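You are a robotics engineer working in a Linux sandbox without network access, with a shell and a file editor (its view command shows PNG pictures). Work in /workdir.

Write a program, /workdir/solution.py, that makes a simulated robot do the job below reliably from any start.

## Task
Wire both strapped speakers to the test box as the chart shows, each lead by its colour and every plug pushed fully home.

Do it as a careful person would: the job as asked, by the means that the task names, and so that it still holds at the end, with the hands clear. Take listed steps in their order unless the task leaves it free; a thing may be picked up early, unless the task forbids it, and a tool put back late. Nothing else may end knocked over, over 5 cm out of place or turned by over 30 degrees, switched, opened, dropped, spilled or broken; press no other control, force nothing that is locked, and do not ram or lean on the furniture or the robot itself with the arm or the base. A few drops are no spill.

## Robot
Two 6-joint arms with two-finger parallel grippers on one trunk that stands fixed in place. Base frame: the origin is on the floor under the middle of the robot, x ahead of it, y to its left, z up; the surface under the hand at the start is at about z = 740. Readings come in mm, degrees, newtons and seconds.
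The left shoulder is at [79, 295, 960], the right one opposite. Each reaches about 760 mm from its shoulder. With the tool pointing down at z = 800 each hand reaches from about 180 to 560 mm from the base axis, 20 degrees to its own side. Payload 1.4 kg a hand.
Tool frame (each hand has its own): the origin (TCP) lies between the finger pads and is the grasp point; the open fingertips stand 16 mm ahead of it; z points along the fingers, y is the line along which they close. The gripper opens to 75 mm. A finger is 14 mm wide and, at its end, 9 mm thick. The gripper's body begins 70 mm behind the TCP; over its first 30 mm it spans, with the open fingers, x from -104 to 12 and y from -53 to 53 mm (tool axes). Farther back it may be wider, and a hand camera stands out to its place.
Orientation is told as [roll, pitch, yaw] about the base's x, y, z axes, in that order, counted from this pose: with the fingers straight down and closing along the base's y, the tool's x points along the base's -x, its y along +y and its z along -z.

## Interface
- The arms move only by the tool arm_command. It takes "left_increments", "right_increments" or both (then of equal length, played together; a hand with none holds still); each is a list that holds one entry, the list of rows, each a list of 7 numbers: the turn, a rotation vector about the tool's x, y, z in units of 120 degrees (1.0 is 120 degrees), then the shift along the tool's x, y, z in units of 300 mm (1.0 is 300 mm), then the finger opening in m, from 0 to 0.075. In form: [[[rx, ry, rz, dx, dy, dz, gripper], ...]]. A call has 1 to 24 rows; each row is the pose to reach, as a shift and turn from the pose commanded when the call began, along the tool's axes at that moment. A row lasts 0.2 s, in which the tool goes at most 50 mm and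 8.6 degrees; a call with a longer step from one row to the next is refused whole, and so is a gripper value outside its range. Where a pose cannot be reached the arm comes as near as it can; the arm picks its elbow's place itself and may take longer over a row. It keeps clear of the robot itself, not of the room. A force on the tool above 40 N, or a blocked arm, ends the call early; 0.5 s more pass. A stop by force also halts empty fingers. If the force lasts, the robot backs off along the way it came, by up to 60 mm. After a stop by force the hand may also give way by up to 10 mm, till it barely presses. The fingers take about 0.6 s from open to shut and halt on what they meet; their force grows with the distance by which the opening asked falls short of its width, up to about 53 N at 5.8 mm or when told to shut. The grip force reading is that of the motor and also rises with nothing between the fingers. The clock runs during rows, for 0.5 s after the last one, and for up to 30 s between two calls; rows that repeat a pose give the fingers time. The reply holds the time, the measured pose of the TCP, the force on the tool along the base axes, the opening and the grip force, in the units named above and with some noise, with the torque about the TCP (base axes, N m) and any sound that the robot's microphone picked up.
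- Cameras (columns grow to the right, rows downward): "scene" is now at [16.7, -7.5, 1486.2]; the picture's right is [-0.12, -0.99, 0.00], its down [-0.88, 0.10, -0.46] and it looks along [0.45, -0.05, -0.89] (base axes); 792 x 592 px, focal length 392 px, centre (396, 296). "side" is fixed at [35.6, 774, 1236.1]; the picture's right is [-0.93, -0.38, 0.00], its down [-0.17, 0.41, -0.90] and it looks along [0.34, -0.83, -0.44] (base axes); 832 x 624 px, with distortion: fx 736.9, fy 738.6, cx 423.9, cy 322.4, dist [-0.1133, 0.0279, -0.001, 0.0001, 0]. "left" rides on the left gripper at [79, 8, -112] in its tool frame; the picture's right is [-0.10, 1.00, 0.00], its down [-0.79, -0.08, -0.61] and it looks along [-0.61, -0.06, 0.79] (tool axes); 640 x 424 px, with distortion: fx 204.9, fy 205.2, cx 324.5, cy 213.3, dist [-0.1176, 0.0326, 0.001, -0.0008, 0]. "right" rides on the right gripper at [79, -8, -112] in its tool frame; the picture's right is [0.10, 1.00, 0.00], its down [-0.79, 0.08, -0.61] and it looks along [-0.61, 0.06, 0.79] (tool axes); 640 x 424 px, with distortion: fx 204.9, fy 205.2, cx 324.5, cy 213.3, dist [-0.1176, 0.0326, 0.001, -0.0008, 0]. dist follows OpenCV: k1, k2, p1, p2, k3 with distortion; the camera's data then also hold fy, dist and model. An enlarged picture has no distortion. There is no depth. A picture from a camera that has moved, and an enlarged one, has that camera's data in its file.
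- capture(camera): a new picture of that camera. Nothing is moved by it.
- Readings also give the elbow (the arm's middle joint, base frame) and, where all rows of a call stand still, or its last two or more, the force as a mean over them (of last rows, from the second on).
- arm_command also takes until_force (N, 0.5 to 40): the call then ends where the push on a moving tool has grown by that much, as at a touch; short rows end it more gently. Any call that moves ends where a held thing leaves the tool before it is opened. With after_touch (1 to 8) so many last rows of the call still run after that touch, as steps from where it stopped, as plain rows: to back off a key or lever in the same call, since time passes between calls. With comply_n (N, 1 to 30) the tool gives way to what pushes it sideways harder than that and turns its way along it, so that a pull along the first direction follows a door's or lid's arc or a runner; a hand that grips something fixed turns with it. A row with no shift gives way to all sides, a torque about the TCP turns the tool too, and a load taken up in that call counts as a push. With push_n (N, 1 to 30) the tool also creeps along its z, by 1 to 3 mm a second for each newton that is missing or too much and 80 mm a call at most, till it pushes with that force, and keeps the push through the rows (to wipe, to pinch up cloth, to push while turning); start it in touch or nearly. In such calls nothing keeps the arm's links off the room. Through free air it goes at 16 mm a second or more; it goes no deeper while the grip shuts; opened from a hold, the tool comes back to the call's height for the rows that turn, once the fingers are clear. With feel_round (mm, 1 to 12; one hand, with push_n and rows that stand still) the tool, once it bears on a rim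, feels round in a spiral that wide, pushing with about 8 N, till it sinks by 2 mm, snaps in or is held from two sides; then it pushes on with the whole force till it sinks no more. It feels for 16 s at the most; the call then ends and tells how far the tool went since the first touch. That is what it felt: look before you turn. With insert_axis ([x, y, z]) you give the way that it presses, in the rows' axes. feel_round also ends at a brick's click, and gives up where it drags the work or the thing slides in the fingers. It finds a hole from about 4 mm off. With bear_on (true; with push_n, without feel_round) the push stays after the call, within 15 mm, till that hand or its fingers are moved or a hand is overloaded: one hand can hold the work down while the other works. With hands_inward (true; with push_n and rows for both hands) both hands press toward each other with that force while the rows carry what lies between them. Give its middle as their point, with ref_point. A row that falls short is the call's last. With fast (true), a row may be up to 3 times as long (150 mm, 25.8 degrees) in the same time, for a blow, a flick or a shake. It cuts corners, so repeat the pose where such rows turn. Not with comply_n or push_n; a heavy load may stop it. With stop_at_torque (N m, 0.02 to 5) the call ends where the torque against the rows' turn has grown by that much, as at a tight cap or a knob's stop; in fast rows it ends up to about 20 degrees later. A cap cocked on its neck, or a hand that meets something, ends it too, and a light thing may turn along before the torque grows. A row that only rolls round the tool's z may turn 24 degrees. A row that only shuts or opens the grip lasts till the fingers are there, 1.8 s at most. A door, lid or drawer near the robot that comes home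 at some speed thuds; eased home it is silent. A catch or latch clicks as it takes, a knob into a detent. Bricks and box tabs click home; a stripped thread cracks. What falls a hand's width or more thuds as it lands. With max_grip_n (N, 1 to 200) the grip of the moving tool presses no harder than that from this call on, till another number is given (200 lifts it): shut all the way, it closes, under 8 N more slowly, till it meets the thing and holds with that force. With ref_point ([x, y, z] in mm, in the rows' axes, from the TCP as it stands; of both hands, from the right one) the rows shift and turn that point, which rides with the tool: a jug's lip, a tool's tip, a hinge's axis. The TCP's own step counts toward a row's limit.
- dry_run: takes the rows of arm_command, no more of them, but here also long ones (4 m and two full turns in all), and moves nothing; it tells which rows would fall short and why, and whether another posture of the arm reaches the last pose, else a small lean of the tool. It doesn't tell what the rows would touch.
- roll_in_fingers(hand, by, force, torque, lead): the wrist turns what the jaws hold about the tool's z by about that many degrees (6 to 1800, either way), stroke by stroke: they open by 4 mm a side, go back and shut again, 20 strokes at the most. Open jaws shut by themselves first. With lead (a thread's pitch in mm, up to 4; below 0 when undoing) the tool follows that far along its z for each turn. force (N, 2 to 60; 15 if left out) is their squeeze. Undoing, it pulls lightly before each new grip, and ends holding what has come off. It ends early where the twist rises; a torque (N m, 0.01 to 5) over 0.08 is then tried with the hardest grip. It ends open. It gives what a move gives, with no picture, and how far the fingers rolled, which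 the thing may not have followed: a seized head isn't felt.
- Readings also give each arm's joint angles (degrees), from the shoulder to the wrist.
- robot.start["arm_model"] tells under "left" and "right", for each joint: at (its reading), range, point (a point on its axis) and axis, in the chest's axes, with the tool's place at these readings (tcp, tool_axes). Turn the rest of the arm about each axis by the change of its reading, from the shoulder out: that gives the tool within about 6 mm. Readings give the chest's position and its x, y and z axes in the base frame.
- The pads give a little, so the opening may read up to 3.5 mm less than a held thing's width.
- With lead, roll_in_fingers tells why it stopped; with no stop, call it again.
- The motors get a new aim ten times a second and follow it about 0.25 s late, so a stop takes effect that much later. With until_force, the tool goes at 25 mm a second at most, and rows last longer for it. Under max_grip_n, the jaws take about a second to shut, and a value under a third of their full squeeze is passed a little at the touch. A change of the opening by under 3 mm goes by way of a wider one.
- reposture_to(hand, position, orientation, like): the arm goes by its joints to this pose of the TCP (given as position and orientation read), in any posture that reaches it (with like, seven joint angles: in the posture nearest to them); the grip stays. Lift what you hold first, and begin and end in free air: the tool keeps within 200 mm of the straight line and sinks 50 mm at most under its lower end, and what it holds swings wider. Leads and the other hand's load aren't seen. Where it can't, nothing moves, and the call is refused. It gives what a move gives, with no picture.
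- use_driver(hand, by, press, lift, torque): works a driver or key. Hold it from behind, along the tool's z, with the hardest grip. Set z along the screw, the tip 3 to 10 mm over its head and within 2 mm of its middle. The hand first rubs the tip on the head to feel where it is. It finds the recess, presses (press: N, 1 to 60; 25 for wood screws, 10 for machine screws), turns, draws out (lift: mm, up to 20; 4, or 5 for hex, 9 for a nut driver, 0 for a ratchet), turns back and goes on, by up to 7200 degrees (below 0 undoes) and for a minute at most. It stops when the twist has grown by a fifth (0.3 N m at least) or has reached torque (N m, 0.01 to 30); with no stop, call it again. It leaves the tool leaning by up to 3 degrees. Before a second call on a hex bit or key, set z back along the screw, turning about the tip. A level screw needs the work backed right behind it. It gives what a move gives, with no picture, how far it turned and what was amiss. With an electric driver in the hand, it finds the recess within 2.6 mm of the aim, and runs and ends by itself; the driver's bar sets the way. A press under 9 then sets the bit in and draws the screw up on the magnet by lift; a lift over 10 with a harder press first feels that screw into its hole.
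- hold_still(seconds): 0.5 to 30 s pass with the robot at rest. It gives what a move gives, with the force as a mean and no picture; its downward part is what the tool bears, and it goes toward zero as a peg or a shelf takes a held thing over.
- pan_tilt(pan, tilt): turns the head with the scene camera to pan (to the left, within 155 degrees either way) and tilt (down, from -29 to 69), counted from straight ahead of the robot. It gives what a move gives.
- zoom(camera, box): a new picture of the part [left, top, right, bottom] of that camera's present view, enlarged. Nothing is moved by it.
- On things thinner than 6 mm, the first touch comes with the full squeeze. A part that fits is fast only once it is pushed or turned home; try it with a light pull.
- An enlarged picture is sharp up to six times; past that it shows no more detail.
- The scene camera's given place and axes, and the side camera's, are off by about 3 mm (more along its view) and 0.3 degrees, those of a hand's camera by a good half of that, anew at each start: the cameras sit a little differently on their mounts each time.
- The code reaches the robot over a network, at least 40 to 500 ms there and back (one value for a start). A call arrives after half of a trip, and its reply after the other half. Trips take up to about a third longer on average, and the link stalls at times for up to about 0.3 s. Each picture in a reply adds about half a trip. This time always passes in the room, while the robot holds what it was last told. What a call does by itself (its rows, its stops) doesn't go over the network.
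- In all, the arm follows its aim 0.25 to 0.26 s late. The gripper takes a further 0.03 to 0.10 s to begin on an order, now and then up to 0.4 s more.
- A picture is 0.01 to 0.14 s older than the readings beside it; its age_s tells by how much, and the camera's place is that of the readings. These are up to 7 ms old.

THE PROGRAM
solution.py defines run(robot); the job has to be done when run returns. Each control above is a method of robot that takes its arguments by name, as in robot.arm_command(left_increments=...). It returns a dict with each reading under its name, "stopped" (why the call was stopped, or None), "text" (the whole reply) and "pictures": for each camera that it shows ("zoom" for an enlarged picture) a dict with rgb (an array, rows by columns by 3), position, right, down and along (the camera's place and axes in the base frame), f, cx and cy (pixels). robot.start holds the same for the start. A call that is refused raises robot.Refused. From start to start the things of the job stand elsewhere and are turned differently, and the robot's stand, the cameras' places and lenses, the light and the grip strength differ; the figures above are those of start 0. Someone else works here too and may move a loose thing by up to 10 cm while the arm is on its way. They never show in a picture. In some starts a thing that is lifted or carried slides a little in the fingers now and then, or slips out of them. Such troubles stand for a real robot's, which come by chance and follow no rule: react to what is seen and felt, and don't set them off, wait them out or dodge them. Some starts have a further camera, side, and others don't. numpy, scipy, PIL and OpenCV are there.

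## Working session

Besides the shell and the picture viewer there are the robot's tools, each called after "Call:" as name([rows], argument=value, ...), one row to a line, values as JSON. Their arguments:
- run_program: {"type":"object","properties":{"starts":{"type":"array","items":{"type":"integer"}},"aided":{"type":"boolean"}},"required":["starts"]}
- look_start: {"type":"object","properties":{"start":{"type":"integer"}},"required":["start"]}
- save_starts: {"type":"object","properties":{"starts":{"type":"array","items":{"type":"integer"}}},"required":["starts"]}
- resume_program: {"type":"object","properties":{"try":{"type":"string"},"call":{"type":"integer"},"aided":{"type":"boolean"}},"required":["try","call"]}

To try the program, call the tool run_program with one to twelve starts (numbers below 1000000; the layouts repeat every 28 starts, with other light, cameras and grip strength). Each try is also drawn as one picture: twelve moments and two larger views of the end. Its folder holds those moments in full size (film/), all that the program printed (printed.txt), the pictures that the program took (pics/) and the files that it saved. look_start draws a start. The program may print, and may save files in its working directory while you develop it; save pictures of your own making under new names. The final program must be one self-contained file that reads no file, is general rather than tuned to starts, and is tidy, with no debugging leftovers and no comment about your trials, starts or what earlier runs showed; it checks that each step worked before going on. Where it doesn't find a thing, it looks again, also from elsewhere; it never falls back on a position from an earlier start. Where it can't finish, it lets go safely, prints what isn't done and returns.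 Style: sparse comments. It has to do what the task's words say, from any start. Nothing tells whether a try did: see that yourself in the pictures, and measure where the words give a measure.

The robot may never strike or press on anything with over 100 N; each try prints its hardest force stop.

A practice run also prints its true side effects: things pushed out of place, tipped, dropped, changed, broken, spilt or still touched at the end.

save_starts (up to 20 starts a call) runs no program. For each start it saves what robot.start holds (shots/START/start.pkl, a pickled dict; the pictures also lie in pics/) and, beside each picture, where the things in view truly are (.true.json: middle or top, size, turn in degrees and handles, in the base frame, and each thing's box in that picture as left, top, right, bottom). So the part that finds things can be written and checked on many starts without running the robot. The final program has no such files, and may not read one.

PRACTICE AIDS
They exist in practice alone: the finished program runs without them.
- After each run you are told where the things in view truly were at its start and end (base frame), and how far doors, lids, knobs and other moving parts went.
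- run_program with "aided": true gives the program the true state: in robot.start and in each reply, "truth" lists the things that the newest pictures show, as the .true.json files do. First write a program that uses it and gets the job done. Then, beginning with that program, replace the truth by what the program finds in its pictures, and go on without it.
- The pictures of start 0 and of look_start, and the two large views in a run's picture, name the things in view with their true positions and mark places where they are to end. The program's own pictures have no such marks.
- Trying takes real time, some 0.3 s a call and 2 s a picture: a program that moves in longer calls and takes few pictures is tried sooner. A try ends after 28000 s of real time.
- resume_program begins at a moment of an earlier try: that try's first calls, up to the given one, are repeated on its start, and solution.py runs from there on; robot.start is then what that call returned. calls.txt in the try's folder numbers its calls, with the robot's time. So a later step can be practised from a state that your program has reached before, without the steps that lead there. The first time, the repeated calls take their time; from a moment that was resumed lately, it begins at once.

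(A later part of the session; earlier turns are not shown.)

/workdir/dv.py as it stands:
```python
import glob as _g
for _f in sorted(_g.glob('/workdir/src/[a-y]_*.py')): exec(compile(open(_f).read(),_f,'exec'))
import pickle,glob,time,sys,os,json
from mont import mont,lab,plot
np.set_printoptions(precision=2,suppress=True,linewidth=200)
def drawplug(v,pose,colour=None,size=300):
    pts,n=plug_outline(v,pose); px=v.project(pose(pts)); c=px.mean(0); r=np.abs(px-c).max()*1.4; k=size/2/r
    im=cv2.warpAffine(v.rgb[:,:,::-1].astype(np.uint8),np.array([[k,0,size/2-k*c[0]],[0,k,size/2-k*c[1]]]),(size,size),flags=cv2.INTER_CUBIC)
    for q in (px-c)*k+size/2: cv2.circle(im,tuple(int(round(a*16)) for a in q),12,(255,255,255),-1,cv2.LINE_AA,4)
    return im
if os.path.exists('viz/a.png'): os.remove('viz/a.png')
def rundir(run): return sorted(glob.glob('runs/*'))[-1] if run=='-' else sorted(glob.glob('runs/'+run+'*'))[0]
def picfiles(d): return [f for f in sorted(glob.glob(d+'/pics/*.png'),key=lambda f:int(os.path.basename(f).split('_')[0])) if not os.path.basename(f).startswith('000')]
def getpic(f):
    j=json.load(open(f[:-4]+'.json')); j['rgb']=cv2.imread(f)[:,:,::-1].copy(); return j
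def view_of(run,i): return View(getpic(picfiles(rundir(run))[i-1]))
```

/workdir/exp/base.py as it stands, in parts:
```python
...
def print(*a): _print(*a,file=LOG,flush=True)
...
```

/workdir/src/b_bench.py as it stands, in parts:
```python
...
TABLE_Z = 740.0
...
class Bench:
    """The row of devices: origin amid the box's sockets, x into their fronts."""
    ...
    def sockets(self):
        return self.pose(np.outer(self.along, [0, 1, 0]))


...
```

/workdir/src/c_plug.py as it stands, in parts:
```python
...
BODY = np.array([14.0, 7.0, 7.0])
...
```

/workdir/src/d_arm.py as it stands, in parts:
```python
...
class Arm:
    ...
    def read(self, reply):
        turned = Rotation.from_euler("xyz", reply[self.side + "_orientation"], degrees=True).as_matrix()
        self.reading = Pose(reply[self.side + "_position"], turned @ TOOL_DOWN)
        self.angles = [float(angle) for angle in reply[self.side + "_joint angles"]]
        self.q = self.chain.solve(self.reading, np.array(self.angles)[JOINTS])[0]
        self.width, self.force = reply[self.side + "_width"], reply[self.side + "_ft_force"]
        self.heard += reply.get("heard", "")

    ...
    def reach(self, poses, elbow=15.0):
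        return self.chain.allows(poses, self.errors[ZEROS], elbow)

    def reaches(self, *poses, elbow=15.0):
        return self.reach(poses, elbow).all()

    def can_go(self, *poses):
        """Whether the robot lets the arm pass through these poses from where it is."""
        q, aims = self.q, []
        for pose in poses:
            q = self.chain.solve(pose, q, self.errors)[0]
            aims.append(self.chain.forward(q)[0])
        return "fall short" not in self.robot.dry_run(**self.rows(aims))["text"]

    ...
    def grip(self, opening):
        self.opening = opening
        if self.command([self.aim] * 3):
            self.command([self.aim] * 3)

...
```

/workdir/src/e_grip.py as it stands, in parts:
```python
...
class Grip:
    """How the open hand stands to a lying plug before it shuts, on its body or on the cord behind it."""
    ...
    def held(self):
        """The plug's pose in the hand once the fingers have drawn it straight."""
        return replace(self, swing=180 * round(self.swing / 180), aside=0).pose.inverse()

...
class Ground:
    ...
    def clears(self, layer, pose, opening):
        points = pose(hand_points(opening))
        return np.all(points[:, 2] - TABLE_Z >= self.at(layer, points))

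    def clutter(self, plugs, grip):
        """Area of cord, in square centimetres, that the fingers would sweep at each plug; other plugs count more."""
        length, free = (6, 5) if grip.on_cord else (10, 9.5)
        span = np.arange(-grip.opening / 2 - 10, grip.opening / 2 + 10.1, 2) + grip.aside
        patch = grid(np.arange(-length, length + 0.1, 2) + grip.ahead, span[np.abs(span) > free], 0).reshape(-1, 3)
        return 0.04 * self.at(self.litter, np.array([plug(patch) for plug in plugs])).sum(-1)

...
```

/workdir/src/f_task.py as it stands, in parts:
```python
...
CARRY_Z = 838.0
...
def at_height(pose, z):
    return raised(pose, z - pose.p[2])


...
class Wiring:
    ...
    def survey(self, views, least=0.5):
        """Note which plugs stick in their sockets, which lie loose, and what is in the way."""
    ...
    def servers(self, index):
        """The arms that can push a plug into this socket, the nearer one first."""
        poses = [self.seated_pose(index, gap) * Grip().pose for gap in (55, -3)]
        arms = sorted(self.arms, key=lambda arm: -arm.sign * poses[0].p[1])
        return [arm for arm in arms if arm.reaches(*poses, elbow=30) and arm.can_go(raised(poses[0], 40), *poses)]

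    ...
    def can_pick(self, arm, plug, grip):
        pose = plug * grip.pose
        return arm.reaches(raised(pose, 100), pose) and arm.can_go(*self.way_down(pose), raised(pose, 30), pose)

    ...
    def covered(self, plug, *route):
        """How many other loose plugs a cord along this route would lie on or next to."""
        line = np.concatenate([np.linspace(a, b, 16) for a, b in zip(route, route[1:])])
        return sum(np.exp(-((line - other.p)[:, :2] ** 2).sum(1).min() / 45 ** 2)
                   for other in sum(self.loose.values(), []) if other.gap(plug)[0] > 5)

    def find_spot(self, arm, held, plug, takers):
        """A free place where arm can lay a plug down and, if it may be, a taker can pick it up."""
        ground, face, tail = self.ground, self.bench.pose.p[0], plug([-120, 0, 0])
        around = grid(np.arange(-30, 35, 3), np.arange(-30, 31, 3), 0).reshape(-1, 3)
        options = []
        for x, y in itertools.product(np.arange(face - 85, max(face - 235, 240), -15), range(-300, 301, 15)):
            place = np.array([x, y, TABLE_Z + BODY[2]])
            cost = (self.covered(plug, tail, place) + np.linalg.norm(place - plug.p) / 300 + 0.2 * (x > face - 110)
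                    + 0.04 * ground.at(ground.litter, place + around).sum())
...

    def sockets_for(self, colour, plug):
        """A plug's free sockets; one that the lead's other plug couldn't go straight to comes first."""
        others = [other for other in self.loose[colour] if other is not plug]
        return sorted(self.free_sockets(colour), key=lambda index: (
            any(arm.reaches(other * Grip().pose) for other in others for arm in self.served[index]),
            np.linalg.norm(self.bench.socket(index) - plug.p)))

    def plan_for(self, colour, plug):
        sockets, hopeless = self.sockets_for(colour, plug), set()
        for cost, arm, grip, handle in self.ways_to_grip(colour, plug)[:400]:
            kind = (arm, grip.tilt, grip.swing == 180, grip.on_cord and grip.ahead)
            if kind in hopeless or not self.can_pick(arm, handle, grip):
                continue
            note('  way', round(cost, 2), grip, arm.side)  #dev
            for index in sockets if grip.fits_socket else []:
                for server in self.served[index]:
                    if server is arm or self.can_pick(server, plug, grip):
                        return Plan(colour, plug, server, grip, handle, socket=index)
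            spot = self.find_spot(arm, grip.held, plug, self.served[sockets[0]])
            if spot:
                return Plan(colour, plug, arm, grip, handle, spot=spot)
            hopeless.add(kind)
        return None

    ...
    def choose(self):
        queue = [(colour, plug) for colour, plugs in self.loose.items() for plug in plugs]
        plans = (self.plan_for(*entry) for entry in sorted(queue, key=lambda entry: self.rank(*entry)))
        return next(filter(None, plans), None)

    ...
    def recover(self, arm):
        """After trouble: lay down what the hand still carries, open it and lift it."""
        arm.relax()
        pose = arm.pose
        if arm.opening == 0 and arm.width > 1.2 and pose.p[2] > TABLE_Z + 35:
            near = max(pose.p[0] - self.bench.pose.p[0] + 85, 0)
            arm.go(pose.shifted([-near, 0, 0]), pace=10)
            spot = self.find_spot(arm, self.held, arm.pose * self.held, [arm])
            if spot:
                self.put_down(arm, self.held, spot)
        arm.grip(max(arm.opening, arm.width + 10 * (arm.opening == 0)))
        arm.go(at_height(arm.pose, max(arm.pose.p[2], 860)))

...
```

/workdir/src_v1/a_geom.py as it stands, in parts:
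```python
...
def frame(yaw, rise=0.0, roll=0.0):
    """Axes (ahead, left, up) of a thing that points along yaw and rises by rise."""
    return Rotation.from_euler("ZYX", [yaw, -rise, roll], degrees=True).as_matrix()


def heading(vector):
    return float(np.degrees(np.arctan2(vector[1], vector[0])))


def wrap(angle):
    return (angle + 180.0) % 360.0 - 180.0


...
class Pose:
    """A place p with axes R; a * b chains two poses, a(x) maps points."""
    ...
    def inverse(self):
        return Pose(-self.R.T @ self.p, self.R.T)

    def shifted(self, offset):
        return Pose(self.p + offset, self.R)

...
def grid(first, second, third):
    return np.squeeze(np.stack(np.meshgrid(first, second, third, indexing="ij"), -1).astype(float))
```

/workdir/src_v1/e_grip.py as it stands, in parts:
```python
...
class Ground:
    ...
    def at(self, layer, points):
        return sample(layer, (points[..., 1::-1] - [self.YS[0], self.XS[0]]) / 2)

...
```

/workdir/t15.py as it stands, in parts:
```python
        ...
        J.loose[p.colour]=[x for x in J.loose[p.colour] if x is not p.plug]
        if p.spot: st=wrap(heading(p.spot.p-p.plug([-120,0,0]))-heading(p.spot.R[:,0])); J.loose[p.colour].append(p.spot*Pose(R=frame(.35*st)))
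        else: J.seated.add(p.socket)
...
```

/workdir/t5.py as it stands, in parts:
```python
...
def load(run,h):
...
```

```bash
cd /workdir && python - <<'E'
p='/workdir/src/f_task.py'; t=open(p).read()
def between(a,b,new):
    global t
    i=t.index(a); j=t.index(b,i); t=t[:i]+new+t[j:]
between('    def find_spot(','    def sockets_for','''    def spots(self, plug, takers):
        """Places to lay a plug down, best first, each with the poses in which it may come to rest there."""
        ground, face, tail = self.ground, self.bench.pose.p[0], plug([-150, 0, 0])
        around = grid(np.arange(-30, 35, 3), np.arange(-30, 31, 3), 0).reshape(-1, 3)
        costs, options = [], []
        for x, y in itertools.product(np.arange(face - 85, max(face - 235, 240), -15), range(-260, 261, 20)):
            place = np.array([x, y, TABLE_Z + BODY[2]])
            cost = (self.covered(plug, tail, place) + np.linalg.norm(place - plug.p) / 300 + 0.2 * (x > face - 110)
                    + 0.04 * ground.at(ground.litter, place + around).sum()
                    + max(130 - np.linalg.norm(place - tail), 0) / 60)
            for yaw in range(-90, 91, 15):
                # Once let go, the plug swings part of the way into line with its cord.
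                strain = wrap(heading(place - tail) - yaw)
                if abs(strain) < 135:
                    costs.append(cost + abs(strain) / 200)
                    options.append([Pose(place, frame(yaw + share * strain)) for share in (0, 0.3, 0.55)])
        ups = [pose * Grip().pose for poses in options for pose in poses[1:]]
        handy = np.max([taker.reach(ups, elbow=25).reshape(-1, 2).sum(1) for taker in takers], 0)
        costs += 1.5 * ground.clutter([poses[1] for poses in options], Grip()) + np.array([4, 1, 0])[handy]
        return [options[k] for k in np.argsort(costs)]

    def find_spot(self, arm, held, spots, takers):
        """The best spot where arm can lay a plug down and, if it may be, a taker can pick it up."""
        downs = [poses[0] * held.inverse() for poses in spots]
        fair = []
        for poses, down in itertools.compress(zip(spots, downs), arm.reach(downs)):
            if not all(self.ground.clears(self.ground.roomy, pose, 34)
                       for pose in (down, poses[1] * Grip().pose, poses[2] * Grip().pose)):
                continue
            if arm.reaches(at_height(down, CARRY_Z)) and arm.can_go(at_height(down, CARRY_Z), down):
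                if any(all(self.can_pick(taker, pose, Grip()) for pose in poses[1:]) for taker in takers):
                    return poses[0]
                fair.append(poses)
                if len(fair) == 40:
                    break
        fair.sort(key=lambda poses: not any(self.can_pick(taker, poses[1], Grip()) for taker in takers))
        return fair[0][0] if fair else None

''')
t=t.replace('''        sockets, hopeless = self.sockets_for(colour, plug), set()
''','''        sockets, hopeless, spots = self.sockets_for(colour, plug), set(), None
''').replace('''            spot = self.find_spot(arm, grip.held, plug, self.served[sockets[0]])
''','''            takers = self.served[sockets[0]]
            spots = spots or self.spots(plug, takers)
            spot = self.find_spot(arm, grip.held, spots, takers)
''').replace('''self.find_spot(arm, self.held, arm.pose * self.held, [arm])''','''self.find_spot(arm, self.held, self.spots(arm.pose * self.held, [arm]), [arm])''')
open(p,'w').write(t)
p='/workdir/t15.py'; t=open(p).read()
t=t.replace("[-120,0,0]","[-150,0,0]").replace(".35*st",".3*st")
open(p,'w').write(t)
E
(timeout 500 python t15.py 0 4 26 7 13 19 > /tmp/a.txt &  timeout 500 python t15.py 1 17 21 23 3 5 8 > /tmp/b.txt; wait); cat /tmp/a.txt /tmp/b.txt | sed 's/ {0.*}//; s/ r0//g; s/ s0//g; s/ a0//g; s/ h0//g'
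```

```text
0 (500, 50) 27s ok 
    b(427,89|-48) L>2; y(437,-11|98) R<t23 o34 x-2>>(355,-80|90); y(393,-16|98) R>7; y(355,-80|106) R>9; b(386,65|-48) L>(385,0|-30); b(385,0|-39) R>8; r(291,-7|-112) L>5; g(291,-100|90) R>4; r(248,9|-107) L>1; g(247,-99|90) R>(340,-100|0); g(340,-100|17) L>0
4 (549, 45) 35s ok 
    y(485,9|68) R>7; b(476,141|-95) L<t46 o25 x-9>>2; g(481,-134|97) R<t23 o34 x-2>>(434,-20|-30); y(445,26|66) R>9; g(437,-139|97) R<t23 o34 x-2>>(389,-140|90); b(511,133|-97) L<t23 r9 o50 a-9 x7>>(434,100|15); b(434,100|-25) R>8; r(360,63|-118) L>5; g(434,-20|10) L>0; g(389,-140|97) R>4; r(321,81|-124) L>1
26 (544, 48) 20s ok 
    y(509,64|74) R<t46 r-9 o34 x-2>>(414,40|90); y(467,75|74) R>7; b(456,196|-62) L>2; y(414,40|97) R>9; b(495,216|-62) L>(429,60|30); b(429,60|-6) R>8; r(351,56|-95) L>5; r(307,61|-95) L>1; g(354,-114|88) R<t0 o25 x7 h5>>(414,-120|-30); g(414,-120|-1) L>0; g(324,-116|107) R>4
7 (452, -51) 16s ok 
    b(373,-14|-123) L<t0 o34 x-2>>(322,160|90); b(336,11|-123) L>2; b(322,160|111) R>8; g(255,-162|88) R>4; y(296,-58|74) R>7; r(231,26|-115) L>5; g(211,-159|90) R>(337,-140|-15); g(337,-140|5) L>0; y(253,-47|74) R>9; r(191,45|-118) L>1
13 (455, 43) 16s ok 
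    b(383,47|-105) L<t23 o34 x-2>>(295,240|90); b(340,58|-105) L>2; g(335,-104|97) R>4; y(311,-15|85) R>7; g(291,-111|99) R>(340,-80|-30); g(340,-80|4) L>0; y(268,-10|82) R>9; b(295,240|111) R>8; r(276,153|-100) L>1; r(233,160|-98) L>5
19 (495, -101) 31s ok 
    b(460,-58|-107) R<t46 r-9 s180 o34 x-2>>(365,20|-90); b(365,20|-109) L>2; y(416,-262|98) R<t46 o34 x-2>>(380,-200|90); y(459,-254|100) L<t46 r9 s180 o34 x7>>(395,-140|90); y(380,-200|95) R>7; y(395,-140|96) R>9; b(418,-45|-109) L<t23 o34 x-2>>(410,-120|-15); r(355,-68|-101) L>5; b(410,-120|-42) R<t46 o34 x-9 h5>>8; r(312,-59|-101) L>1; g(298,-224|57) R>4; g(261,-199|57) R<t23 o34 x-2>>(350,-160|-15); g(350,-160|3) L>0
1 (455, 46) 19s ok 
    b(379,113|-60) L>2; y(321,-29|85) R>7; b(344,87|-54) L>(370,260|30); b(370,260|28) R>8; y(278,-25|82) R>9; r(289,109|-93) L>5; g(259,44|123) R>4; r(242,99|-103) L>1; g(222,20|123) R>(340,60|15); g(340,60|34) L>0
17 (455, 44) 22s ok 
    y(402,-29|60) R>7; y(360,-14|59) R>9; b(365,207|-97) L>2; b(408,202|-97) L<t46 r9 s20 o34 x-2>>(370,40|30); b(370,40|-9) R>8; r(297,46|-53) L>5; r(261,20|-55) L<t23 o34 x-2>>(310,0|-45); r(310,0|-45) L>1; g(235,-140|83) R>4; g(209,-118|75) R<t23 o34 x-2>>(340,-100|15); g(340,-100|24) L>0
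21 (545, 46) 30s ok 
    y(513,99|106) L<t46 r9 s180 o34 x7>>(415,20|90); y(471,85|108) R<t46 r-9 o34 x-2>>(430,-180|-75); y(430,-180|-90) L>7; y(415,20|109) R>9; b(452,182|-124) L<t0 o34 x-2>>(460,20|-90); b(460,20|-94) L>2; r(433,103|-87) L>5; b(416,207|-123) L<t23 o34 x-2>>(430,-40|0); r(389,102|-87) L>1; b(430,-40|-30) R>8; g(363,-119|112) R>4; g(322,-138|115) R>(415,-60|-15); g(415,-60|14) L>0
23 (551, 101) 18s ok 
    b(491,109|-78) L>2; y(450,-13|77) R>7; r(390,269|-85) L>1; b(448,100|-78) L>(466,40|15); b(466,40|-13) R>8; r(346,266|-85) L>5; y(407,-3|77) R>9; g(362,-82|68) R>4; g(321,-66|68) R>(376,-80|15); g(376,-80|25) L>0
3 (445, 43) 16s ok 
    b(382,60|-112) L<t0 o34 x-2>>(285,220|90); b(342,77|-112) L>2; y(342,-111|74) R>7; y(382,-124|77) R>9; b(285,220|115) R>8; g(270,-78|99) R>4; g(226,-85|102) R>(330,-80|0); g(330,-80|19) L>0; r(225,157|-100) L>1; r(182,166|-101) L<t46 r-9 o34 x-2>>(255,160|-75); r(255,160|-75) L>5
5 (553, -60) 16s ok 
    b(439,-27|-120) L>2; y(457,-154|82) R>7; y(413,-148|82) R>9; b(401,-5|-121) L>(438,-40|0); b(438,-40|-31) R>8; r(332,-43|-63) L>5; r(292,-62|-66) L>1; g(336,-177|48) R>4; g(303,-148|54) R>(378,-140|0); g(378,-140|11) L>0
8 (504, -59) 16s ok 
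    y(406,-206|60) R>7; y(369,-184|62) R>9; g(313,-134|110) R>4; b(441,135|-50) L>2; b(473,174|-60) L<t46 o25 x-9>>(419,-100|-30); r(383,98|-93) L>1; b(419,-100|-47) R>8; r(342,101|-95) L>5; g(271,-147|107) R>(344,-100|-30); g(344,-100|3) L>0
```

```bash
cd /workdir && python - <<'E'
p='/workdir/src/f_task.py'; t=open(p).read()
a="max(130 - np.linalg.norm(place - tail), 0) / 60)"
assert a in t
t=t.replace(a,"max((plug.p - place) @ plug.R[:, 0] - 30, 0) / 60)")
open(p,'w').write(t)
E
cat > t17.py <<'E'
exec(open('dv.py').read())
import re
def note(*a): print(*a)
def pstr(P): return '(%.0f,%.0f|%.0f)'%(*P.p[:2],heading(P.R[:,0]))
class Fake:
    def __init__(s,n): s.start=pickle.load(open(f'shots/{n}/start.pkl','rb'))
    def dry_run(s,**k): return {'text':''}
def bench_of(run):
    l=[l for l in open(rundir(run)+'/log.txt') if '] bench' in l][0]
    a=[np.array(x.split(),float) for x in re.findall(r'\[([-\d\. ]+)\]',l.split('bench')[1])]
    return Bench(Pose(a[0],frame(a[1][0])),a[2]), (a[3] if len(a)>3 else np.zeros(3))
def job(run,k,least=0.5):
    J=Wiring(Fake(0)); J.bench,e=bench_of(run)
    J.chart={0: 'green', 1: 'red', 2: 'blue', 4: 'green', 5: 'red', 7: 'yellow', 8: 'blue', 9: 'yellow'}
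    J.served={i:J.servers(i) for i in J.chart}
    V=[view_of(run,k-1),view_of(run,k)]
    for v in V: v.pose=v.pose.shifted(e)
    t=time.time(); J.survey(V,least); J.V=V
    return J
if __name__=='__main__':
  for a in sys.argv[1:]:
    run,k=a.split(':'); J=job(run,int(k),0.3); t=time.time(); p=J.choose()
    if p: print('  ->',p.colour,pstr(p.plug),p.arm.side,p.grip,p.socket,p.spot and pstr(p.spot),'%.0fs'%(time.time()-t))
E
python t17.py 018_start0:112 018_start0:181 018_start0:167 018_start4:124 018_start4:95 018_start26:82 018_start26:94 018_start26:127 2>&1 | sed 's/  */ /g' | cut -c1-200
```

```text
SURVEY seated [2, 4, 7, 8, 9] home [] r(385,-51|-68) r(397,-21|-24) g(241,-90|62)
 way 1.73 Grip(tilt=46, roll=0, swing=0, opening=13, aside=0, ahead=-52, rise=0.0) left
 -> red (397,-21|-24) left Grip(tilt=46, roll=0, swing=0, opening=13, aside=0, ahead=-52, rise=0.0) None (385,80|15) 6s
weak red (430,-26|-31) 0.65 0.47
weak red (379,30|115) 0.42 0.23
SURVEY seated [0, 2, 4, 7, 8, 9] home [] r(430,-26|-31) r(378,28|110)
 way 4.03 Grip(tilt=46, roll=-9, swing=0, opening=25, aside=0, ahead=7, rise=0) left
 -> red (430,-26|-31) left Grip(tilt=46, roll=-9, swing=0, opening=25, aside=0, ahead=7, rise=0) None (355,-100|-75) 4s
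weak red (404,-36|-84) 0.67 0.48
weak green (370,183|47) 0.69 0.9
SURVEY seated [2, 4, 7, 8, 9] home [] r(423,-33|-53) r(404,-36|-84) g(370,183|47)
 way 0.15 Grip(tilt=46, roll=0, swing=0, opening=34, aside=0, ahead=-9, rise=0) right
 -> green (370,183|47) left Grip(tilt=46, roll=0, swing=0, opening=34, aside=0, ahead=-9, rise=0) 0 None 1s
SURVEY seated [1, 2, 4, 5, 7, 8, 9] home [] g(451,-110|-65)
 way 3.02 Grip(tilt=46, roll=0, swing=0, opening=13, aside=0, ahead=-52, rise=0.0) left
 -> green (451,-110|-65) left Grip(tilt=46, roll=0, swing=0, opening=13, aside=0, ahead=-52, rise=0.0) None (419,-160|-75) 3s
SURVEY seated [1, 2, 5, 7, 8, 9] home [] g(414,-89|71) g(433,-133|60)
 way 1.29 Grip(tilt=46, roll=0, swing=0, opening=25, aside=0, ahead=-9, rise=5) right
 -> green (414,-89|71) right Grip(tilt=46, roll=0, swing=0, opening=25, aside=0, ahead=-9, rise=5) 4 None 1s
weak blue (447,196|-50) 0.48 0.74
SURVEY seated [1, 2, 5, 7, 9] home [] g(338,-115|94) g(320,-115|104) b(447,196|-50)
 way 1.64 Grip(tilt=46, roll=0, swing=0, opening=13, aside=0, ahead=-52, rise=0.0) left
 -> blue (447,196|-50) left Grip(tilt=46, roll=0, swing=0, opening=13, aside=0, ahead=-52, rise=0.0) None (413,100|30) 5s
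weak blue (447,196|-51) 0.62 0.76
SURVEY seated [1, 2, 5, 7, 9] home [] g(320,-117|102) g(306,-120|104) b(447,196|-51)
 way 1.64 Grip(tilt=46, roll=0, swing=0, opening=13, aside=0, ahead=-52, rise=0.0) left
 -> blue (447,196|-51) left Grip(tilt=46, roll=0, swing=0, opening=13, aside=0, ahead=-52, rise=0.0) None (413,100|30) 5s
weak blue (447,196|-51) 0.64 0.73
SURVEY seated [1, 2, 5, 7, 9] home [] g(271,-134|122) g(286,-127|120) b(447,196|-51)
 way 1.64 Grip(tilt=46, roll=0, swing=0, opening=13, aside=0, ahead=-52, rise=0.0) left
 -> blue (447,196|-51) left Grip(tilt=46, roll=0, swing=0, opening=13, aside=0, ahead=-52, rise=0.0) None (413,100|30) 5s
```

Call:
run_program(starts=[28,29,31,32,35,38,41,45,47,49,51,54], aided=true)

```text
start 28: the program ran to its end; ended at 632 s after 505 calls; force stops 0; side effects: none; picture: runs/019_start28/film.png
truly, at the start (base frame, mm): green audio lead middle [266.0, -272.0, 743.0]; green audio plug middle [247.0, -99.0, 747.0], turned -56.0 degrees; green audio plug middle [291.0, -100.0, 747.0], turned -56.0 degrees; blue audio lead middle [297.0, 210.0, 744.0]; blue audio plug middle [386.0, 65.0, 747.0], turned -49.0 degrees; blue audio plug middle [427.0, 89.0, 747.0], turned 110.0 degrees; red power lead middle [336.0, 157.0, 744.0]; red power plug middle [248.0, 9.0, 747.0], turned -59.0 degrees; red power plug middle [291.0, -7.0, 747.0], turned 173.0 degrees; yellow power lead middle [435.0, -183.0, 743.0]; yellow power plug middle [393.0, -16.0, 747.0], turned 111.0 degrees; yellow power plug middle [437.0, -11.0, 747.0], turned 142.0 degrees
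truly, at the end (base frame, mm): green audio lead middle [331.0, 203.0, 758.0]; green audio plug middle [488.0, 343.0, 788.0], turned -2.0 degrees; green audio plug middle [488.0, 75.0, 788.0], turned -57.0 degrees; blue audio lead middle [354.0, 5.0, 757.0]; blue audio plug middle [488.0, -205.0, 788.0], turned 131.0 degrees; blue audio plug middle [488.0, 165.0, 788.0], turned -118.0 degrees; red power lead middle [359.0, 142.0, 758.0]; red power plug middle [486.0, 287.0, 788.0], turned 110.0 degrees; red power plug middle [485.0, 15.0, 787.0], turned -174.0 degrees; yellow power lead middle [414.0, -214.0, 758.0]; yellow power plug middle [485.0, -75.0, 787.0], turned 33.0 degrees; yellow power plug middle [486.0, -265.0, 788.0], turned 91.0 degrees
All eight plugs are home.

start 29: the program ran to its end; ended at 741 s after 741 calls; force stops 0; side effects: none; picture: runs/019_start29/film.png
truly, at the start (base frame, mm): green audio lead middle [337.0, -103.0, 744.0]; green audio plug middle [222.0, 20.0, 747.0], turned 117.0 degrees; green audio plug middle [259.0, 44.0, 747.0], turned 165.0 degrees; blue audio lead middle [260.0, 239.0, 743.0]; blue audio plug middle [344.0, 87.0, 747.0], turned 128.0 degrees; blue audio plug middle [379.0, 113.0, 747.0], turned -35.0 degrees; red power lead middle [297.0, 270.0, 743.0]; red power plug middle [242.0, 99.0, 747.0], turned -101.0 degrees; red power plug middle [289.0, 109.0, 747.0], turned -93.0 degrees; yellow power lead middle [281.0, -196.0, 743.0]; yellow power plug middle [278.0, -25.0, 747.0], turned 89.0 degrees; yellow power plug middle [321.0, -29.0, 747.0], turned 132.0 degrees; wiring chart middle [701.0, 75.0, 873.0], turned -93.0 degrees
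truly, at the end (base frame, mm): green audio lead middle [305.0, -108.0, 755.0]; green audio plug middle [195.0, -32.0, 747.0], turned 53.0 degrees; green audio plug middle [438.0, 75.0, 788.0], turned -62.0 degrees; blue audio lead middle [311.0, 10.0, 756.0]; blue audio plug middle [438.0, -205.0, 788.0], turned 177.0 degrees; blue audio plug middle [438.0, 165.0, 788.0], turned 170.0 degrees; red power lead middle [358.0, 181.0, 759.0]; red power plug middle [436.0, 287.0, 788.0], turned -22.0 degrees; red power plug middle [436.0, 15.0, 788.0], turned -54.0 degrees; yellow power lead middle [323.0, -219.0, 754.0]; yellow power plug middle [436.0, -265.0, 788.0], turned -5.0 degrees; yellow power plug middle [436.0, -75.0, 788.0], turned 1.0 degrees
Trying again: the right arm was stopped: out of reach
Trying again: the right arm was stopped: out of reach
Trying again: the right arm was stopped: out of reach
Trying again: the right arm was stopped: out of reach
Trying again: the right arm was stopped: out of reach
Giving up: it found no way there; nothing moved
Not done: green in teal AUX

start 31: the program ran to its end; ended at 858 s after 675 calls; force stops 0; side effects: none; picture: runs/019_start31/film.png
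truly, at the start (base frame, mm): green audio lead middle [287.0, -249.0, 744.0]; green audio plug middle [226.0, -85.0, 747.0], turned 163.0 degrees; green audio plug middle [270.0, -78.0, 747.0], turned -135.0 degrees; blue audio lead middle [362.0, 235.0, 743.0]; blue audio plug middle [342.0, 77.0, 747.0], turned -69.0 degrees; blue audio plug middle [382.0, 60.0, 747.0], turned 87.0 degrees; red power lead middle [238.0, 328.0, 743.0]; red power plug middle [182.0, 166.0, 747.0], turned 39.0 degrees; red power plug middle [225.0, 157.0, 747.0], turned 38.0 degrees; yellow power lead middle [308.0, -278.0, 744.0]; yellow power plug middle [342.0, -111.0, 747.0], turned -179.0 degrees; yellow power plug middle [382.0, -124.0, 747.0], turned 128.0 degrees
truly, at the end (base frame, mm): green audio lead middle [348.0, 114.0, 770.0]; green audio plug middle [438.0, 343.0, 788.0], turned 56.0 degrees; green audio plug middle [438.0, 75.0, 788.0], turned 57.0 degrees; blue audio lead middle [331.0, -11.0, 761.0]; blue audio plug middle [438.0, 165.0, 788.0], turned 160.0 degrees; blue audio plug middle [438.0, -205.0, 788.0], turned 114.0 degrees; red power lead middle [252.0, 349.0, 749.0]; red power plug middle [182.0, 166.0, 747.0], turned -15.0 degrees; red power plug middle [436.0, 287.0, 788.0], turned 177.0 degrees; yellow power lead middle [331.0, -83.0, 768.0]; yellow power plug middle [436.0, -75.0, 788.0], turned 33.0 degrees; yellow power plug middle [436.0, -265.0, 788.0], turned 82.0 degrees
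Trying again: the left arm was stopped: out of reach
Trying again: the left arm was stopped: out of reach
Trying again: the fingers don't get down to the green plug
Not done: red in 5 V

start 32: the program ran to its end; ended at 1596 s after 1168 calls; force stops 1, the hardest at 40 N; side effects: none; picture: runs/019_start32/film.png
truly, at the start (base frame, mm): green audio lead middle [480.0, -307.0, 743.0]; green audio plug middle [437.0, -139.0, 747.0], turned 93.0 degrees; green audio plug middle [481.0, -134.0, 747.0], turned -21.0 degrees; blue audio lead middle [510.0, 309.0, 743.0]; blue audio plug middle [476.0, 141.0, 747.0], turned 102.0 degrees; blue audio plug middle [511.0, 133.0, 747.0], turned 85.0 degrees; red power lead middle [431.0, 216.0, 744.0]; red power plug middle [321.0, 81.0, 747.0], turned 61.0 degrees; red power plug middle [360.0, 63.0, 747.0], turned 148.0 degrees; yellow power lead middle [405.0, -139.0, 744.0]; yellow power plug middle [445.0, 26.0, 747.0], turned 65.0 degrees; yellow power plug middle [485.0, 9.0, 747.0], turned 83.0 degrees
truly, at the end (base frame, mm): green audio lead middle [453.0, 164.0, 756.0]; green audio plug middle [538.0, 343.0, 788.0], turned -53.0 degrees; green audio plug middle [538.0, 75.0, 788.0], turned 92.0 degrees; blue audio lead middle [462.0, -7.0, 759.0]; blue audio plug middle [538.0, 165.0, 788.0], turned -104.0 degrees; blue audio plug middle [538.0, -205.0, 788.0], turned 139.0 degrees; red power lead middle [437.0, 188.0, 765.0]; red power plug middle [536.0, 287.0, 788.0], turned 71.0 degrees; red power plug middle [536.0, 15.0, 788.0], turned -177.0 degrees; yellow power lead middle [419.0, -163.0, 787.0]; yellow power plug middle [536.0, -75.0, 788.0], turned 90.0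 degrees; yellow power plug middle [536.0, -265.0, 788.0], turned 17.0 degrees
Trying again: the green plug has shifted in the fingers
Trying again: the yellow plug doesn't enter 12 V
Trying again: the fingers shut to 0.0 mm, not on the red cord
Trying again: the fingers shut to 0.0 mm, not on the red cord
Trying again: the fingers shut to 0.0 mm, not on the red cord
All eight plugs are home.

start 35: the program ran to its end; ended at 741 s after 548 calls; force stops 2, the hardest at 40 N; side effects: none; picture: runs/019_start35/film.png
truly, at the start (base frame, mm): green audio lead middle [226.0, -333.0, 743.0]; green audio plug middle [211.0, -159.0, 747.0], turned -91.0 degrees; green audio plug middle [255.0, -162.0, 747.0], turned -91.0 degrees; blue audio lead middle [416.0, 146.0, 777.0]; blue audio plug middle [336.0, 11.0, 747.0], turned 109.0 degrees; blue audio plug middle [373.0, -14.0, 747.0], turned 72.0 degrees; red power lead middle [286.0, 188.0, 743.0]; red power plug middle [191.0, 45.0, 747.0], turned 24.0 degrees; red power plug middle [231.0, 26.0, 747.0], turned 23.0 degrees; yellow power lead middle [229.0, -217.0, 743.0]; yellow power plug middle [253.0, -47.0, 747.0], turned 0.0 degrees; yellow power plug middle [296.0, -58.0, 747.0], turned 40.0 degrees; wiring chart middle [705.0, -147.0, 873.0], turned -90.0 degrees
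truly, at the end (base frame, mm): green audio lead middle [302.0, -204.0, 753.0]; green audio plug middle [190.0, -155.0, 747.0], turned -72.0 degrees; green audio plug middle [438.0, -25.0, 788.0], turned 7.0 degrees; blue audio lead middle [344.0, -122.0, 774.0]; blue audio plug middle [438.0, 65.0, 788.0], turned 101.0 degrees; blue audio plug middle [436.0, -305.0, 788.0], turned -85.0 degrees; red power lead middle [331.0, 88.0, 750.0]; red power plug middle [189.0, 43.0, 747.0], turned -169.0 degrees; red power plug middle [435.0, -85.0, 787.0], turned 177.0 degrees; yellow power lead middle [293.0, -282.0, 756.0]; yellow power plug middle [436.0, -365.0, 788.0], turned 106.0 degrees; yellow power plug middle [436.0, -175.0, 788.0], turned 17.0 degrees
Trying again: the left arm was stopped: out of reach
Trying again: the right arm was stopped: stopped in row 9 (right hand): the arm was blocked; the commanded pose is now the measured one
Trying again: the right arm was stopped: out of reach
Giving up: 0.0751 is not a number from 0 to 0.075
Not done: green in teal AUX, red in teal DC IN

start 38: the program ran to its end; ended at 1011 s after 631 calls; force stops 0; side effects: none; picture: runs/019_start38/film.png
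truly, at the start (base frame, mm): green audio lead middle [345.0, -263.0, 744.0]; green audio plug middle [269.0, -108.0, 747.0], turned -68.0 degrees; green audio plug middle [307.0, -96.0, 747.0], turned -86.0 degrees; blue audio lead middle [266.0, 273.0, 742.0]; blue audio plug middle [352.0, 122.0, 747.0], turned -127.0 degrees; blue audio plug middle [388.0, 149.0, 747.0], turned -144.0 degrees; red power lead middle [231.0, 179.0, 742.0]; red power plug middle [269.0, 11.0, 747.0], turned -164.0 degrees; red power plug middle [310.0, 26.0, 747.0], turned -176.0 degrees; yellow power lead middle [299.0, -192.0, 743.0]; yellow power plug middle [374.0, -38.0, 747.0], turned 68.0 degrees; yellow power plug middle [411.0, -62.0, 747.0], turned 87.0 degrees
truly, at the end (base frame, mm): green audio lead middle [345.0, -263.0, 744.0]; green audio plug middle [269.0, -108.0, 747.0], turned -68.0 degrees; green audio plug middle [307.0, -96.0, 747.0], turned -86.0 degrees; blue audio lead middle [293.0, 207.0, 751.0]; blue audio plug middle [342.0, 257.0, 748.0], turned 75.0 degrees; blue audio plug middle [488.0, 165.0, 788.0], turned 165.0 degrees; red power lead middle [348.0, 154.0, 760.0]; red power plug middle [486.0, 287.0, 788.0], turned 101.0 degrees; red power plug middle [486.0, 15.0, 788.0], turned -110.0 degrees; yellow power lead middle [299.0, -192.0, 743.0]; yellow power plug middle [374.0, -38.0, 747.0], turned 68.0 degrees; yellow power plug middle [411.0, -62.0, 747.0], turned 87.0 degrees
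Trying again: the yellow plug isn't where it was
Trying again: the yellow plug isn't where it was
Trying again: the yellow plug isn't where it was
Trying again: the yellow cord isn't where it was
Trying again: the yellow plug isn't where it was
Trying again: the yellow plug isn't where it was
Trying again: the blue plug isn't where it was
Trying again: the blue plug isn't where it was
Trying again: the blue plug isn't where it was
Trying again: the blue plug isn't where it was
Trying again: the yellow plug isn't where it was
Trying again: the blue plug isn't where it was
Trying again: the green plug isn't where it was
Trying again: the blue plug isn't where it was
Trying again: the green plug isn't where it was
Trying again: the yellow cord isn't where it was
Trying again: the green plug isn't where it was
Trying again: the blue plug isn't where it was
Trying again: the yellow plug isn't where it was
Trying again: the green plug isn't where it was
Trying again: the yellow plug isn't where it was
Trying again: the green plug isn't where it was
Trying again: the blue cord isn't where it was
Trying again: the yellow cord isn't where it was
Trying again: the green plug isn't where it was
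Not done: green in teal AUX, green in HIGH, yellow in 12 V, blue in black AUX, yellow in black DC IN

start 41: the program ran to its end; ended at 299 s after 205 calls; force stops 0; side effects: rig blue lead b is still touched; picture: runs/019_start41/film.png
truly, at the start (base frame, mm): green audio lead middle [339.0, -278.0, 743.0]; green audio plug middle [291.0, -111.0, 747.0], turned -56.0 degrees; green audio plug middle [335.0, -104.0, 747.0], turned -47.0 degrees; blue audio lead middle [391.0, 220.0, 743.0]; blue audio plug middle [340.0, 58.0, 747.0], turned 77.0 degrees; blue audio plug middle [383.0, 47.0, 747.0], turned 72.0 degrees; red power lead middle [280.0, 325.0, 743.0]; red power plug middle [233.0, 160.0, 747.0], turned 42.0 degrees; red power plug middle [276.0, 153.0, 747.0], turned 41.0 degrees; yellow power lead middle [274.0, -180.0, 743.0]; yellow power plug middle [268.0, -10.0, 747.0], turned 85.0 degrees; yellow power plug middle [311.0, -15.0, 747.0], turned 79.0 degrees
truly, at the end (base frame, mm): green audio lead middle [360.0, -119.0, 749.0]; green audio plug middle [288.0, -110.0, 747.0], turned -15.0 degrees; green audio plug middle [438.0, 75.0, 787.0], turned 8.0 degrees; blue audio lead middle [345.0, 260.0, 761.0]; blue audio plug middle [438.0, 165.0, 788.0], turned 175.0 degrees; blue audio plug middle [335.0, 148.0, 810.0], turned 62.0 degrees; red power lead middle [278.0, 342.0, 749.0]; red power plug middle [233.0, 160.0, 747.0], turned 55.0 degrees; red power plug middle [436.0, 287.0, 788.0], turned 142.0 degrees; yellow power lead middle [274.0, -180.0, 743.0]; yellow power plug middle [268.0, -10.0, 747.0], turned 85.0 degrees; yellow power plug middle [311.0, -15.0, 747.0], turned 114.0 degrees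; wiring chart middle [713.0, -19.0, 873.0], turned -90.0 degrees
Trying again: the left arm was stopped: out of reach
Giving up: it found no way there; nothing moved
Not done: green in teal AUX, red in 5 V, yellow in 12 V, blue in black AUX, yellow in black DC IN

start 45: the program ran to its end; ended at 417 s after 312 calls; force stops 1, the hardest at 40 N; side effects: rig blue lead is still touched; rig red lead is still touched; picture: runs/019_start45/film.png
truly, at the start (base frame, mm): green audio lead middle [187.0, -297.0, 743.0]; green audio plug middle [209.0, -118.0, 747.0], turned 76.0 degrees; green audio plug middle [235.0, -140.0, 747.0], turned 66.0 degrees; blue audio lead middle [407.0, 376.0, 743.0]; blue audio plug middle [365.0, 207.0, 747.0], turned -64.0 degrees; blue audio plug middle [408.0, 202.0, 747.0], turned -67.0 degrees; red power lead middle [179.0, 170.0, 741.0]; red power plug middle [261.0, 20.0, 747.0], turned -162.0 degrees; red power plug middle [297.0, 46.0, 747.0], turned -154.0 degrees; yellow power lead middle [294.0, -167.0, 743.0]; yellow power plug middle [360.0, -14.0, 747.0], turned 158.0 degrees; yellow power plug middle [402.0, -29.0, 747.0], turned 83.0 degrees; wiring chart middle [695.0, 72.0, 873.0], turned -89.0 degrees
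truly, at the end (base frame, mm): green audio lead middle [188.0, -295.0, 743.0]; green audio plug middle [209.0, -118.0, 747.0], turned 59.0 degrees; green audio plug middle [236.0, -137.0, 747.0], turned 98.0 degrees; blue audio lead middle [309.0, -9.0, 770.0]; blue audio plug middle [438.0, 164.0, 788.0], turned 143.0 degrees; blue audio plug middle [438.0, -205.0, 788.0], turned -103.0 degrees; red power lead middle [165.0, 33.0, 735.0]; red power plug middle [287.0, -26.0, 747.0], turned -21.0 degrees; red power plug middle [306.0, 88.0, 747.0], turned 167.0 degrees; yellow power lead middle [302.0, -198.0, 759.0]; yellow power plug middle [436.0, -265.0, 788.0], turned 76.0 degrees; yellow power plug middle [436.0, -75.0, 788.0], turned 66.0 degrees; wiring chart middle [695.0, 72.0, 873.0], turned -89.0 degrees
Trying again: the fingers shut to 5.5 mm, not on the red plug
Giving up: the right arm was stopped: stopped in row 7 (right hand): the force on the tool passed its limit at 40 N (the readings are from after the stop); the commanded pose is now the measured one
Not done: green in teal AUX, red in teal DC IN, green in HIGH, red in 5 V

start 47: the program ran to its end; ended at 1008 s after 785 calls; force stops 1, the hardest at 40 N; side effects: none; picture: runs/019_start47/film.png
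truly, at the start (base frame, mm): green audio lead middle [192.0, -355.0, 723.0]; green audio plug middle [261.0, -199.0, 747.0], turned -112.0 degrees; green audio plug middle [298.0, -224.0, 747.0], turned -56.0 degrees; blue audio lead middle [458.0, 118.0, 743.0]; blue audio plug middle [418.0, -45.0, 747.0], turned 72.0 degrees; blue audio plug middle [460.0, -58.0, 747.0], turned 70.0 degrees; red power lead middle [367.0, 103.0, 743.0]; red power plug middle [312.0, -59.0, 747.0], turned 39.0 degrees; red power plug middle [355.0, -68.0, 747.0], turned 38.0 degrees; yellow power lead middle [467.0, -426.0, 743.0]; yellow power plug middle [416.0, -262.0, 747.0], turned 114.0 degrees; yellow power plug middle [459.0, -254.0, 747.0], turned 145.0 degrees
truly, at the end (base frame, mm): green audio lead middle [336.0, 61.0, 757.0]; green audio plug middle [488.0, 193.0, 788.0], turned 57.0 degrees; green audio plug middle [487.0, -75.0, 788.0], turned -68.0 degrees; blue audio lead middle [403.0, -123.0, 776.0]; blue audio plug middle [488.0, 15.0, 788.0], turned -104.0 degrees; blue audio plug middle [488.0, -355.0, 788.0], turned -90.0 degrees; red power lead middle [372.0, 11.0, 759.0]; red power plug middle [486.0, 137.0, 788.0], turned -39.0 degrees; red power plug middle [486.0, -135.0, 788.0], turned -83.0 degrees; yellow power lead middle [354.0, -337.0, 758.0]; yellow power plug middle [486.0, -225.0, 788.0], turned 76.0 degrees; yellow power plug middle [485.0, -414.0, 788.0], turned 4.0 degrees; radio module middle [-25.0, 580.0, 760.0], turned 0.0 degrees
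Trying again: the fingers shut to 0.7 mm, not on the blue cord
Trying again: the blue cord isn't where it was
All eight plugs are home.

start 49: the program ran to its end; ended at 206 s after 122 calls; force stops 1, the hardest at 48 N; side effects: rig blue lead b is still touched; picture: runs/019_start49/film.png
truly, at the start (base frame, mm): green audio lead middle [414.0, -285.0, 743.0]; green audio plug middle [322.0, -138.0, 747.0], turned -31.0 degrees; green audio plug middle [363.0, -119.0, 747.0], turned -31.0 degrees; blue audio lead middle [455.0, 358.0, 743.0]; blue audio plug middle [416.0, 207.0, 747.0], turned -74.0 degrees; blue audio plug middle [452.0, 182.0, 747.0], turned 79.0 degrees; red power lead middle [363.0, 263.0, 743.0]; red power plug middle [389.0, 102.0, 747.0], turned 79.0 degrees; red power plug middle [433.0, 103.0, 747.0], turned 108.0 degrees; yellow power lead middle [506.0, -74.0, 743.0]; yellow power plug middle [471.0, 85.0, 747.0], turned 111.0 degrees; yellow power plug middle [513.0, 99.0, 747.0], turned 104.0 degrees
truly, at the end (base frame, mm): green audio lead middle [414.0, -285.0, 743.0]; green audio plug middle [322.0, -138.0, 747.0], turned -31.0 degrees; green audio plug middle [363.0, -119.0, 747.0], turned -31.0 degrees; blue audio lead middle [476.0, 263.0, 743.0]; blue audio plug middle [416.0, 206.0, 747.0], turned -168.0 degrees; blue audio plug middle [462.0, 28.0, 747.0], turned 54.0 degrees; red power lead middle [363.0, 263.0, 743.0]; red power plug middle [389.0, 102.0, 747.0], turned 79.0 degrees; red power plug middle [433.0, 103.0, 747.0], turned 108.0 degrees; yellow power lead middle [426.0, -126.0, 744.0]; yellow power plug middle [329.0, 9.0, 748.0], turned -51.0 degrees; yellow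 power plug middle [365.0, 25.0, 747.0], turned 67.0 degrees; wiring chart middle [823.0, -9.0, 873.0], turned -89.0 degrees
Giving up: the left arm was stopped: stopped in row 11 (left hand): the force on the tool passed its limit at 48 N (the readings are from after the stop); the commanded pose is now the measured one
Not done: green in teal AUX, red in teal DC IN, blue in LOW, green in HIGH, red in 5 V, yellow in 12 V, blue in black AUX, yellow in black DC IN

start 51: the program ran to its end; ended at 642 s after 475 calls; force stops 0; side effects: none; picture: runs/019_start51/film.png
truly, at the start (base frame, mm): green audio lead middle [277.0, -234.0, 742.0]; green audio plug middle [321.0, -66.0, 747.0], turned -18.0 degrees; green audio plug middle [362.0, -82.0, 747.0], turned -25.0 degrees; blue audio lead middle [433.0, 273.0, 743.0]; blue audio plug middle [448.0, 100.0, 747.0], turned -45.0 degrees; blue audio plug middle [491.0, 109.0, 747.0], turned -48.0 degrees; red power lead middle [355.0, 437.0, 743.0]; red power plug middle [346.0, 266.0, 747.0], turned 55.0 degrees; red power plug middle [390.0, 269.0, 747.0], turned 54.0 degrees; yellow power lead middle [390.0, -174.0, 743.0]; yellow power plug middle [407.0, -3.0, 747.0], turned 91.0 degrees; yellow power plug middle [450.0, -13.0, 747.0], turned 121.0 degrees
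truly, at the end (base frame, mm): green audio lead middle [381.0, 257.0, 759.0]; green audio plug middle [537.0, 393.0, 788.0], turned -95.0 degrees; green audio plug middle [538.0, 125.0, 788.0], turned 77.0 degrees; blue audio lead middle [405.0, 12.0, 757.0]; blue audio plug middle [538.0, -155.0, 788.0], turned 116.0 degrees; blue audio plug middle [537.0, 215.0, 788.0], turned 152.0 degrees; red power lead middle [382.0, 206.0, 757.0]; red power plug middle [534.0, 65.0, 788.0], turned -85.0 degrees; red power plug middle [536.0, 337.0, 788.0], turned -165.0 degrees; yellow power lead middle [405.0, -142.0, 757.0]; yellow power plug middle [536.0, -215.0, 788.0], turned 52.0 degrees; yellow power plug middle [536.0, -25.0, 788.0], turned 17.0 degrees
Giving up: the left arm was stopped: out of reach
All eight plugs are home.

start 54: the program ran to its end; ended at 732 s after 610 calls; force stops 1, the hardest at 40 N; side effects: none; picture: runs/019_start54/film.png
truly, at the start (base frame, mm): green audio lead middle [382.0, -279.0, 743.0]; green audio plug middle [324.0, -116.0, 747.0], turned 101.0 degrees; green audio plug middle [354.0, -114.0, 747.0], turned -62.0 degrees; blue audio lead middle [397.0, 360.0, 743.0]; blue audio plug middle [456.0, 196.0, 747.0], turned -54.0 degrees; blue audio plug middle [495.0, 216.0, 747.0], turned 119.0 degrees; red power lead middle [344.0, 228.0, 743.0]; red power plug middle [307.0, 61.0, 747.0], turned -54.0 degrees; red power plug middle [351.0, 56.0, 747.0], turned 84.0 degrees; yellow power lead middle [442.0, -94.0, 743.0]; yellow power plug middle [467.0, 75.0, 747.0], turned -135.0 degrees; yellow power plug middle [509.0, 64.0, 747.0], turned 82.0 degrees
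truly, at the end (base frame, mm): green audio lead middle [468.0, 272.0, 775.0]; green audio plug middle [538.0, 75.0, 788.0], turned -91.0 degrees; green audio plug middle [538.0, 343.0, 788.0], turned -4.0 degrees; blue audio lead middle [425.0, -18.0, 759.0]; blue audio plug middle [538.0, 165.0, 788.0], turned -140.0 degrees; blue audio plug middle [538.0, -205.0, 788.0], turned -144.0 degrees; red power lead middle [424.0, 167.0, 758.0]; red power plug middle [536.0, 287.0, 788.0], turned -98.0 degrees; red power plug middle [534.0, 15.0, 788.0], turned -77.0 degrees; yellow power lead middle [411.0, -195.0, 756.0]; yellow power plug middle [536.0, -265.0, 788.0], turned 103.0 degrees; yellow power plug middle [536.0, -75.0, 788.0], turned 20.0 degrees; radio module middle [25.0, 730.0, 760.0], turned 0.0 degrees
Trying again: the fingers shut to 5.3 mm, not on the green plug
All eight plugs are home.
```

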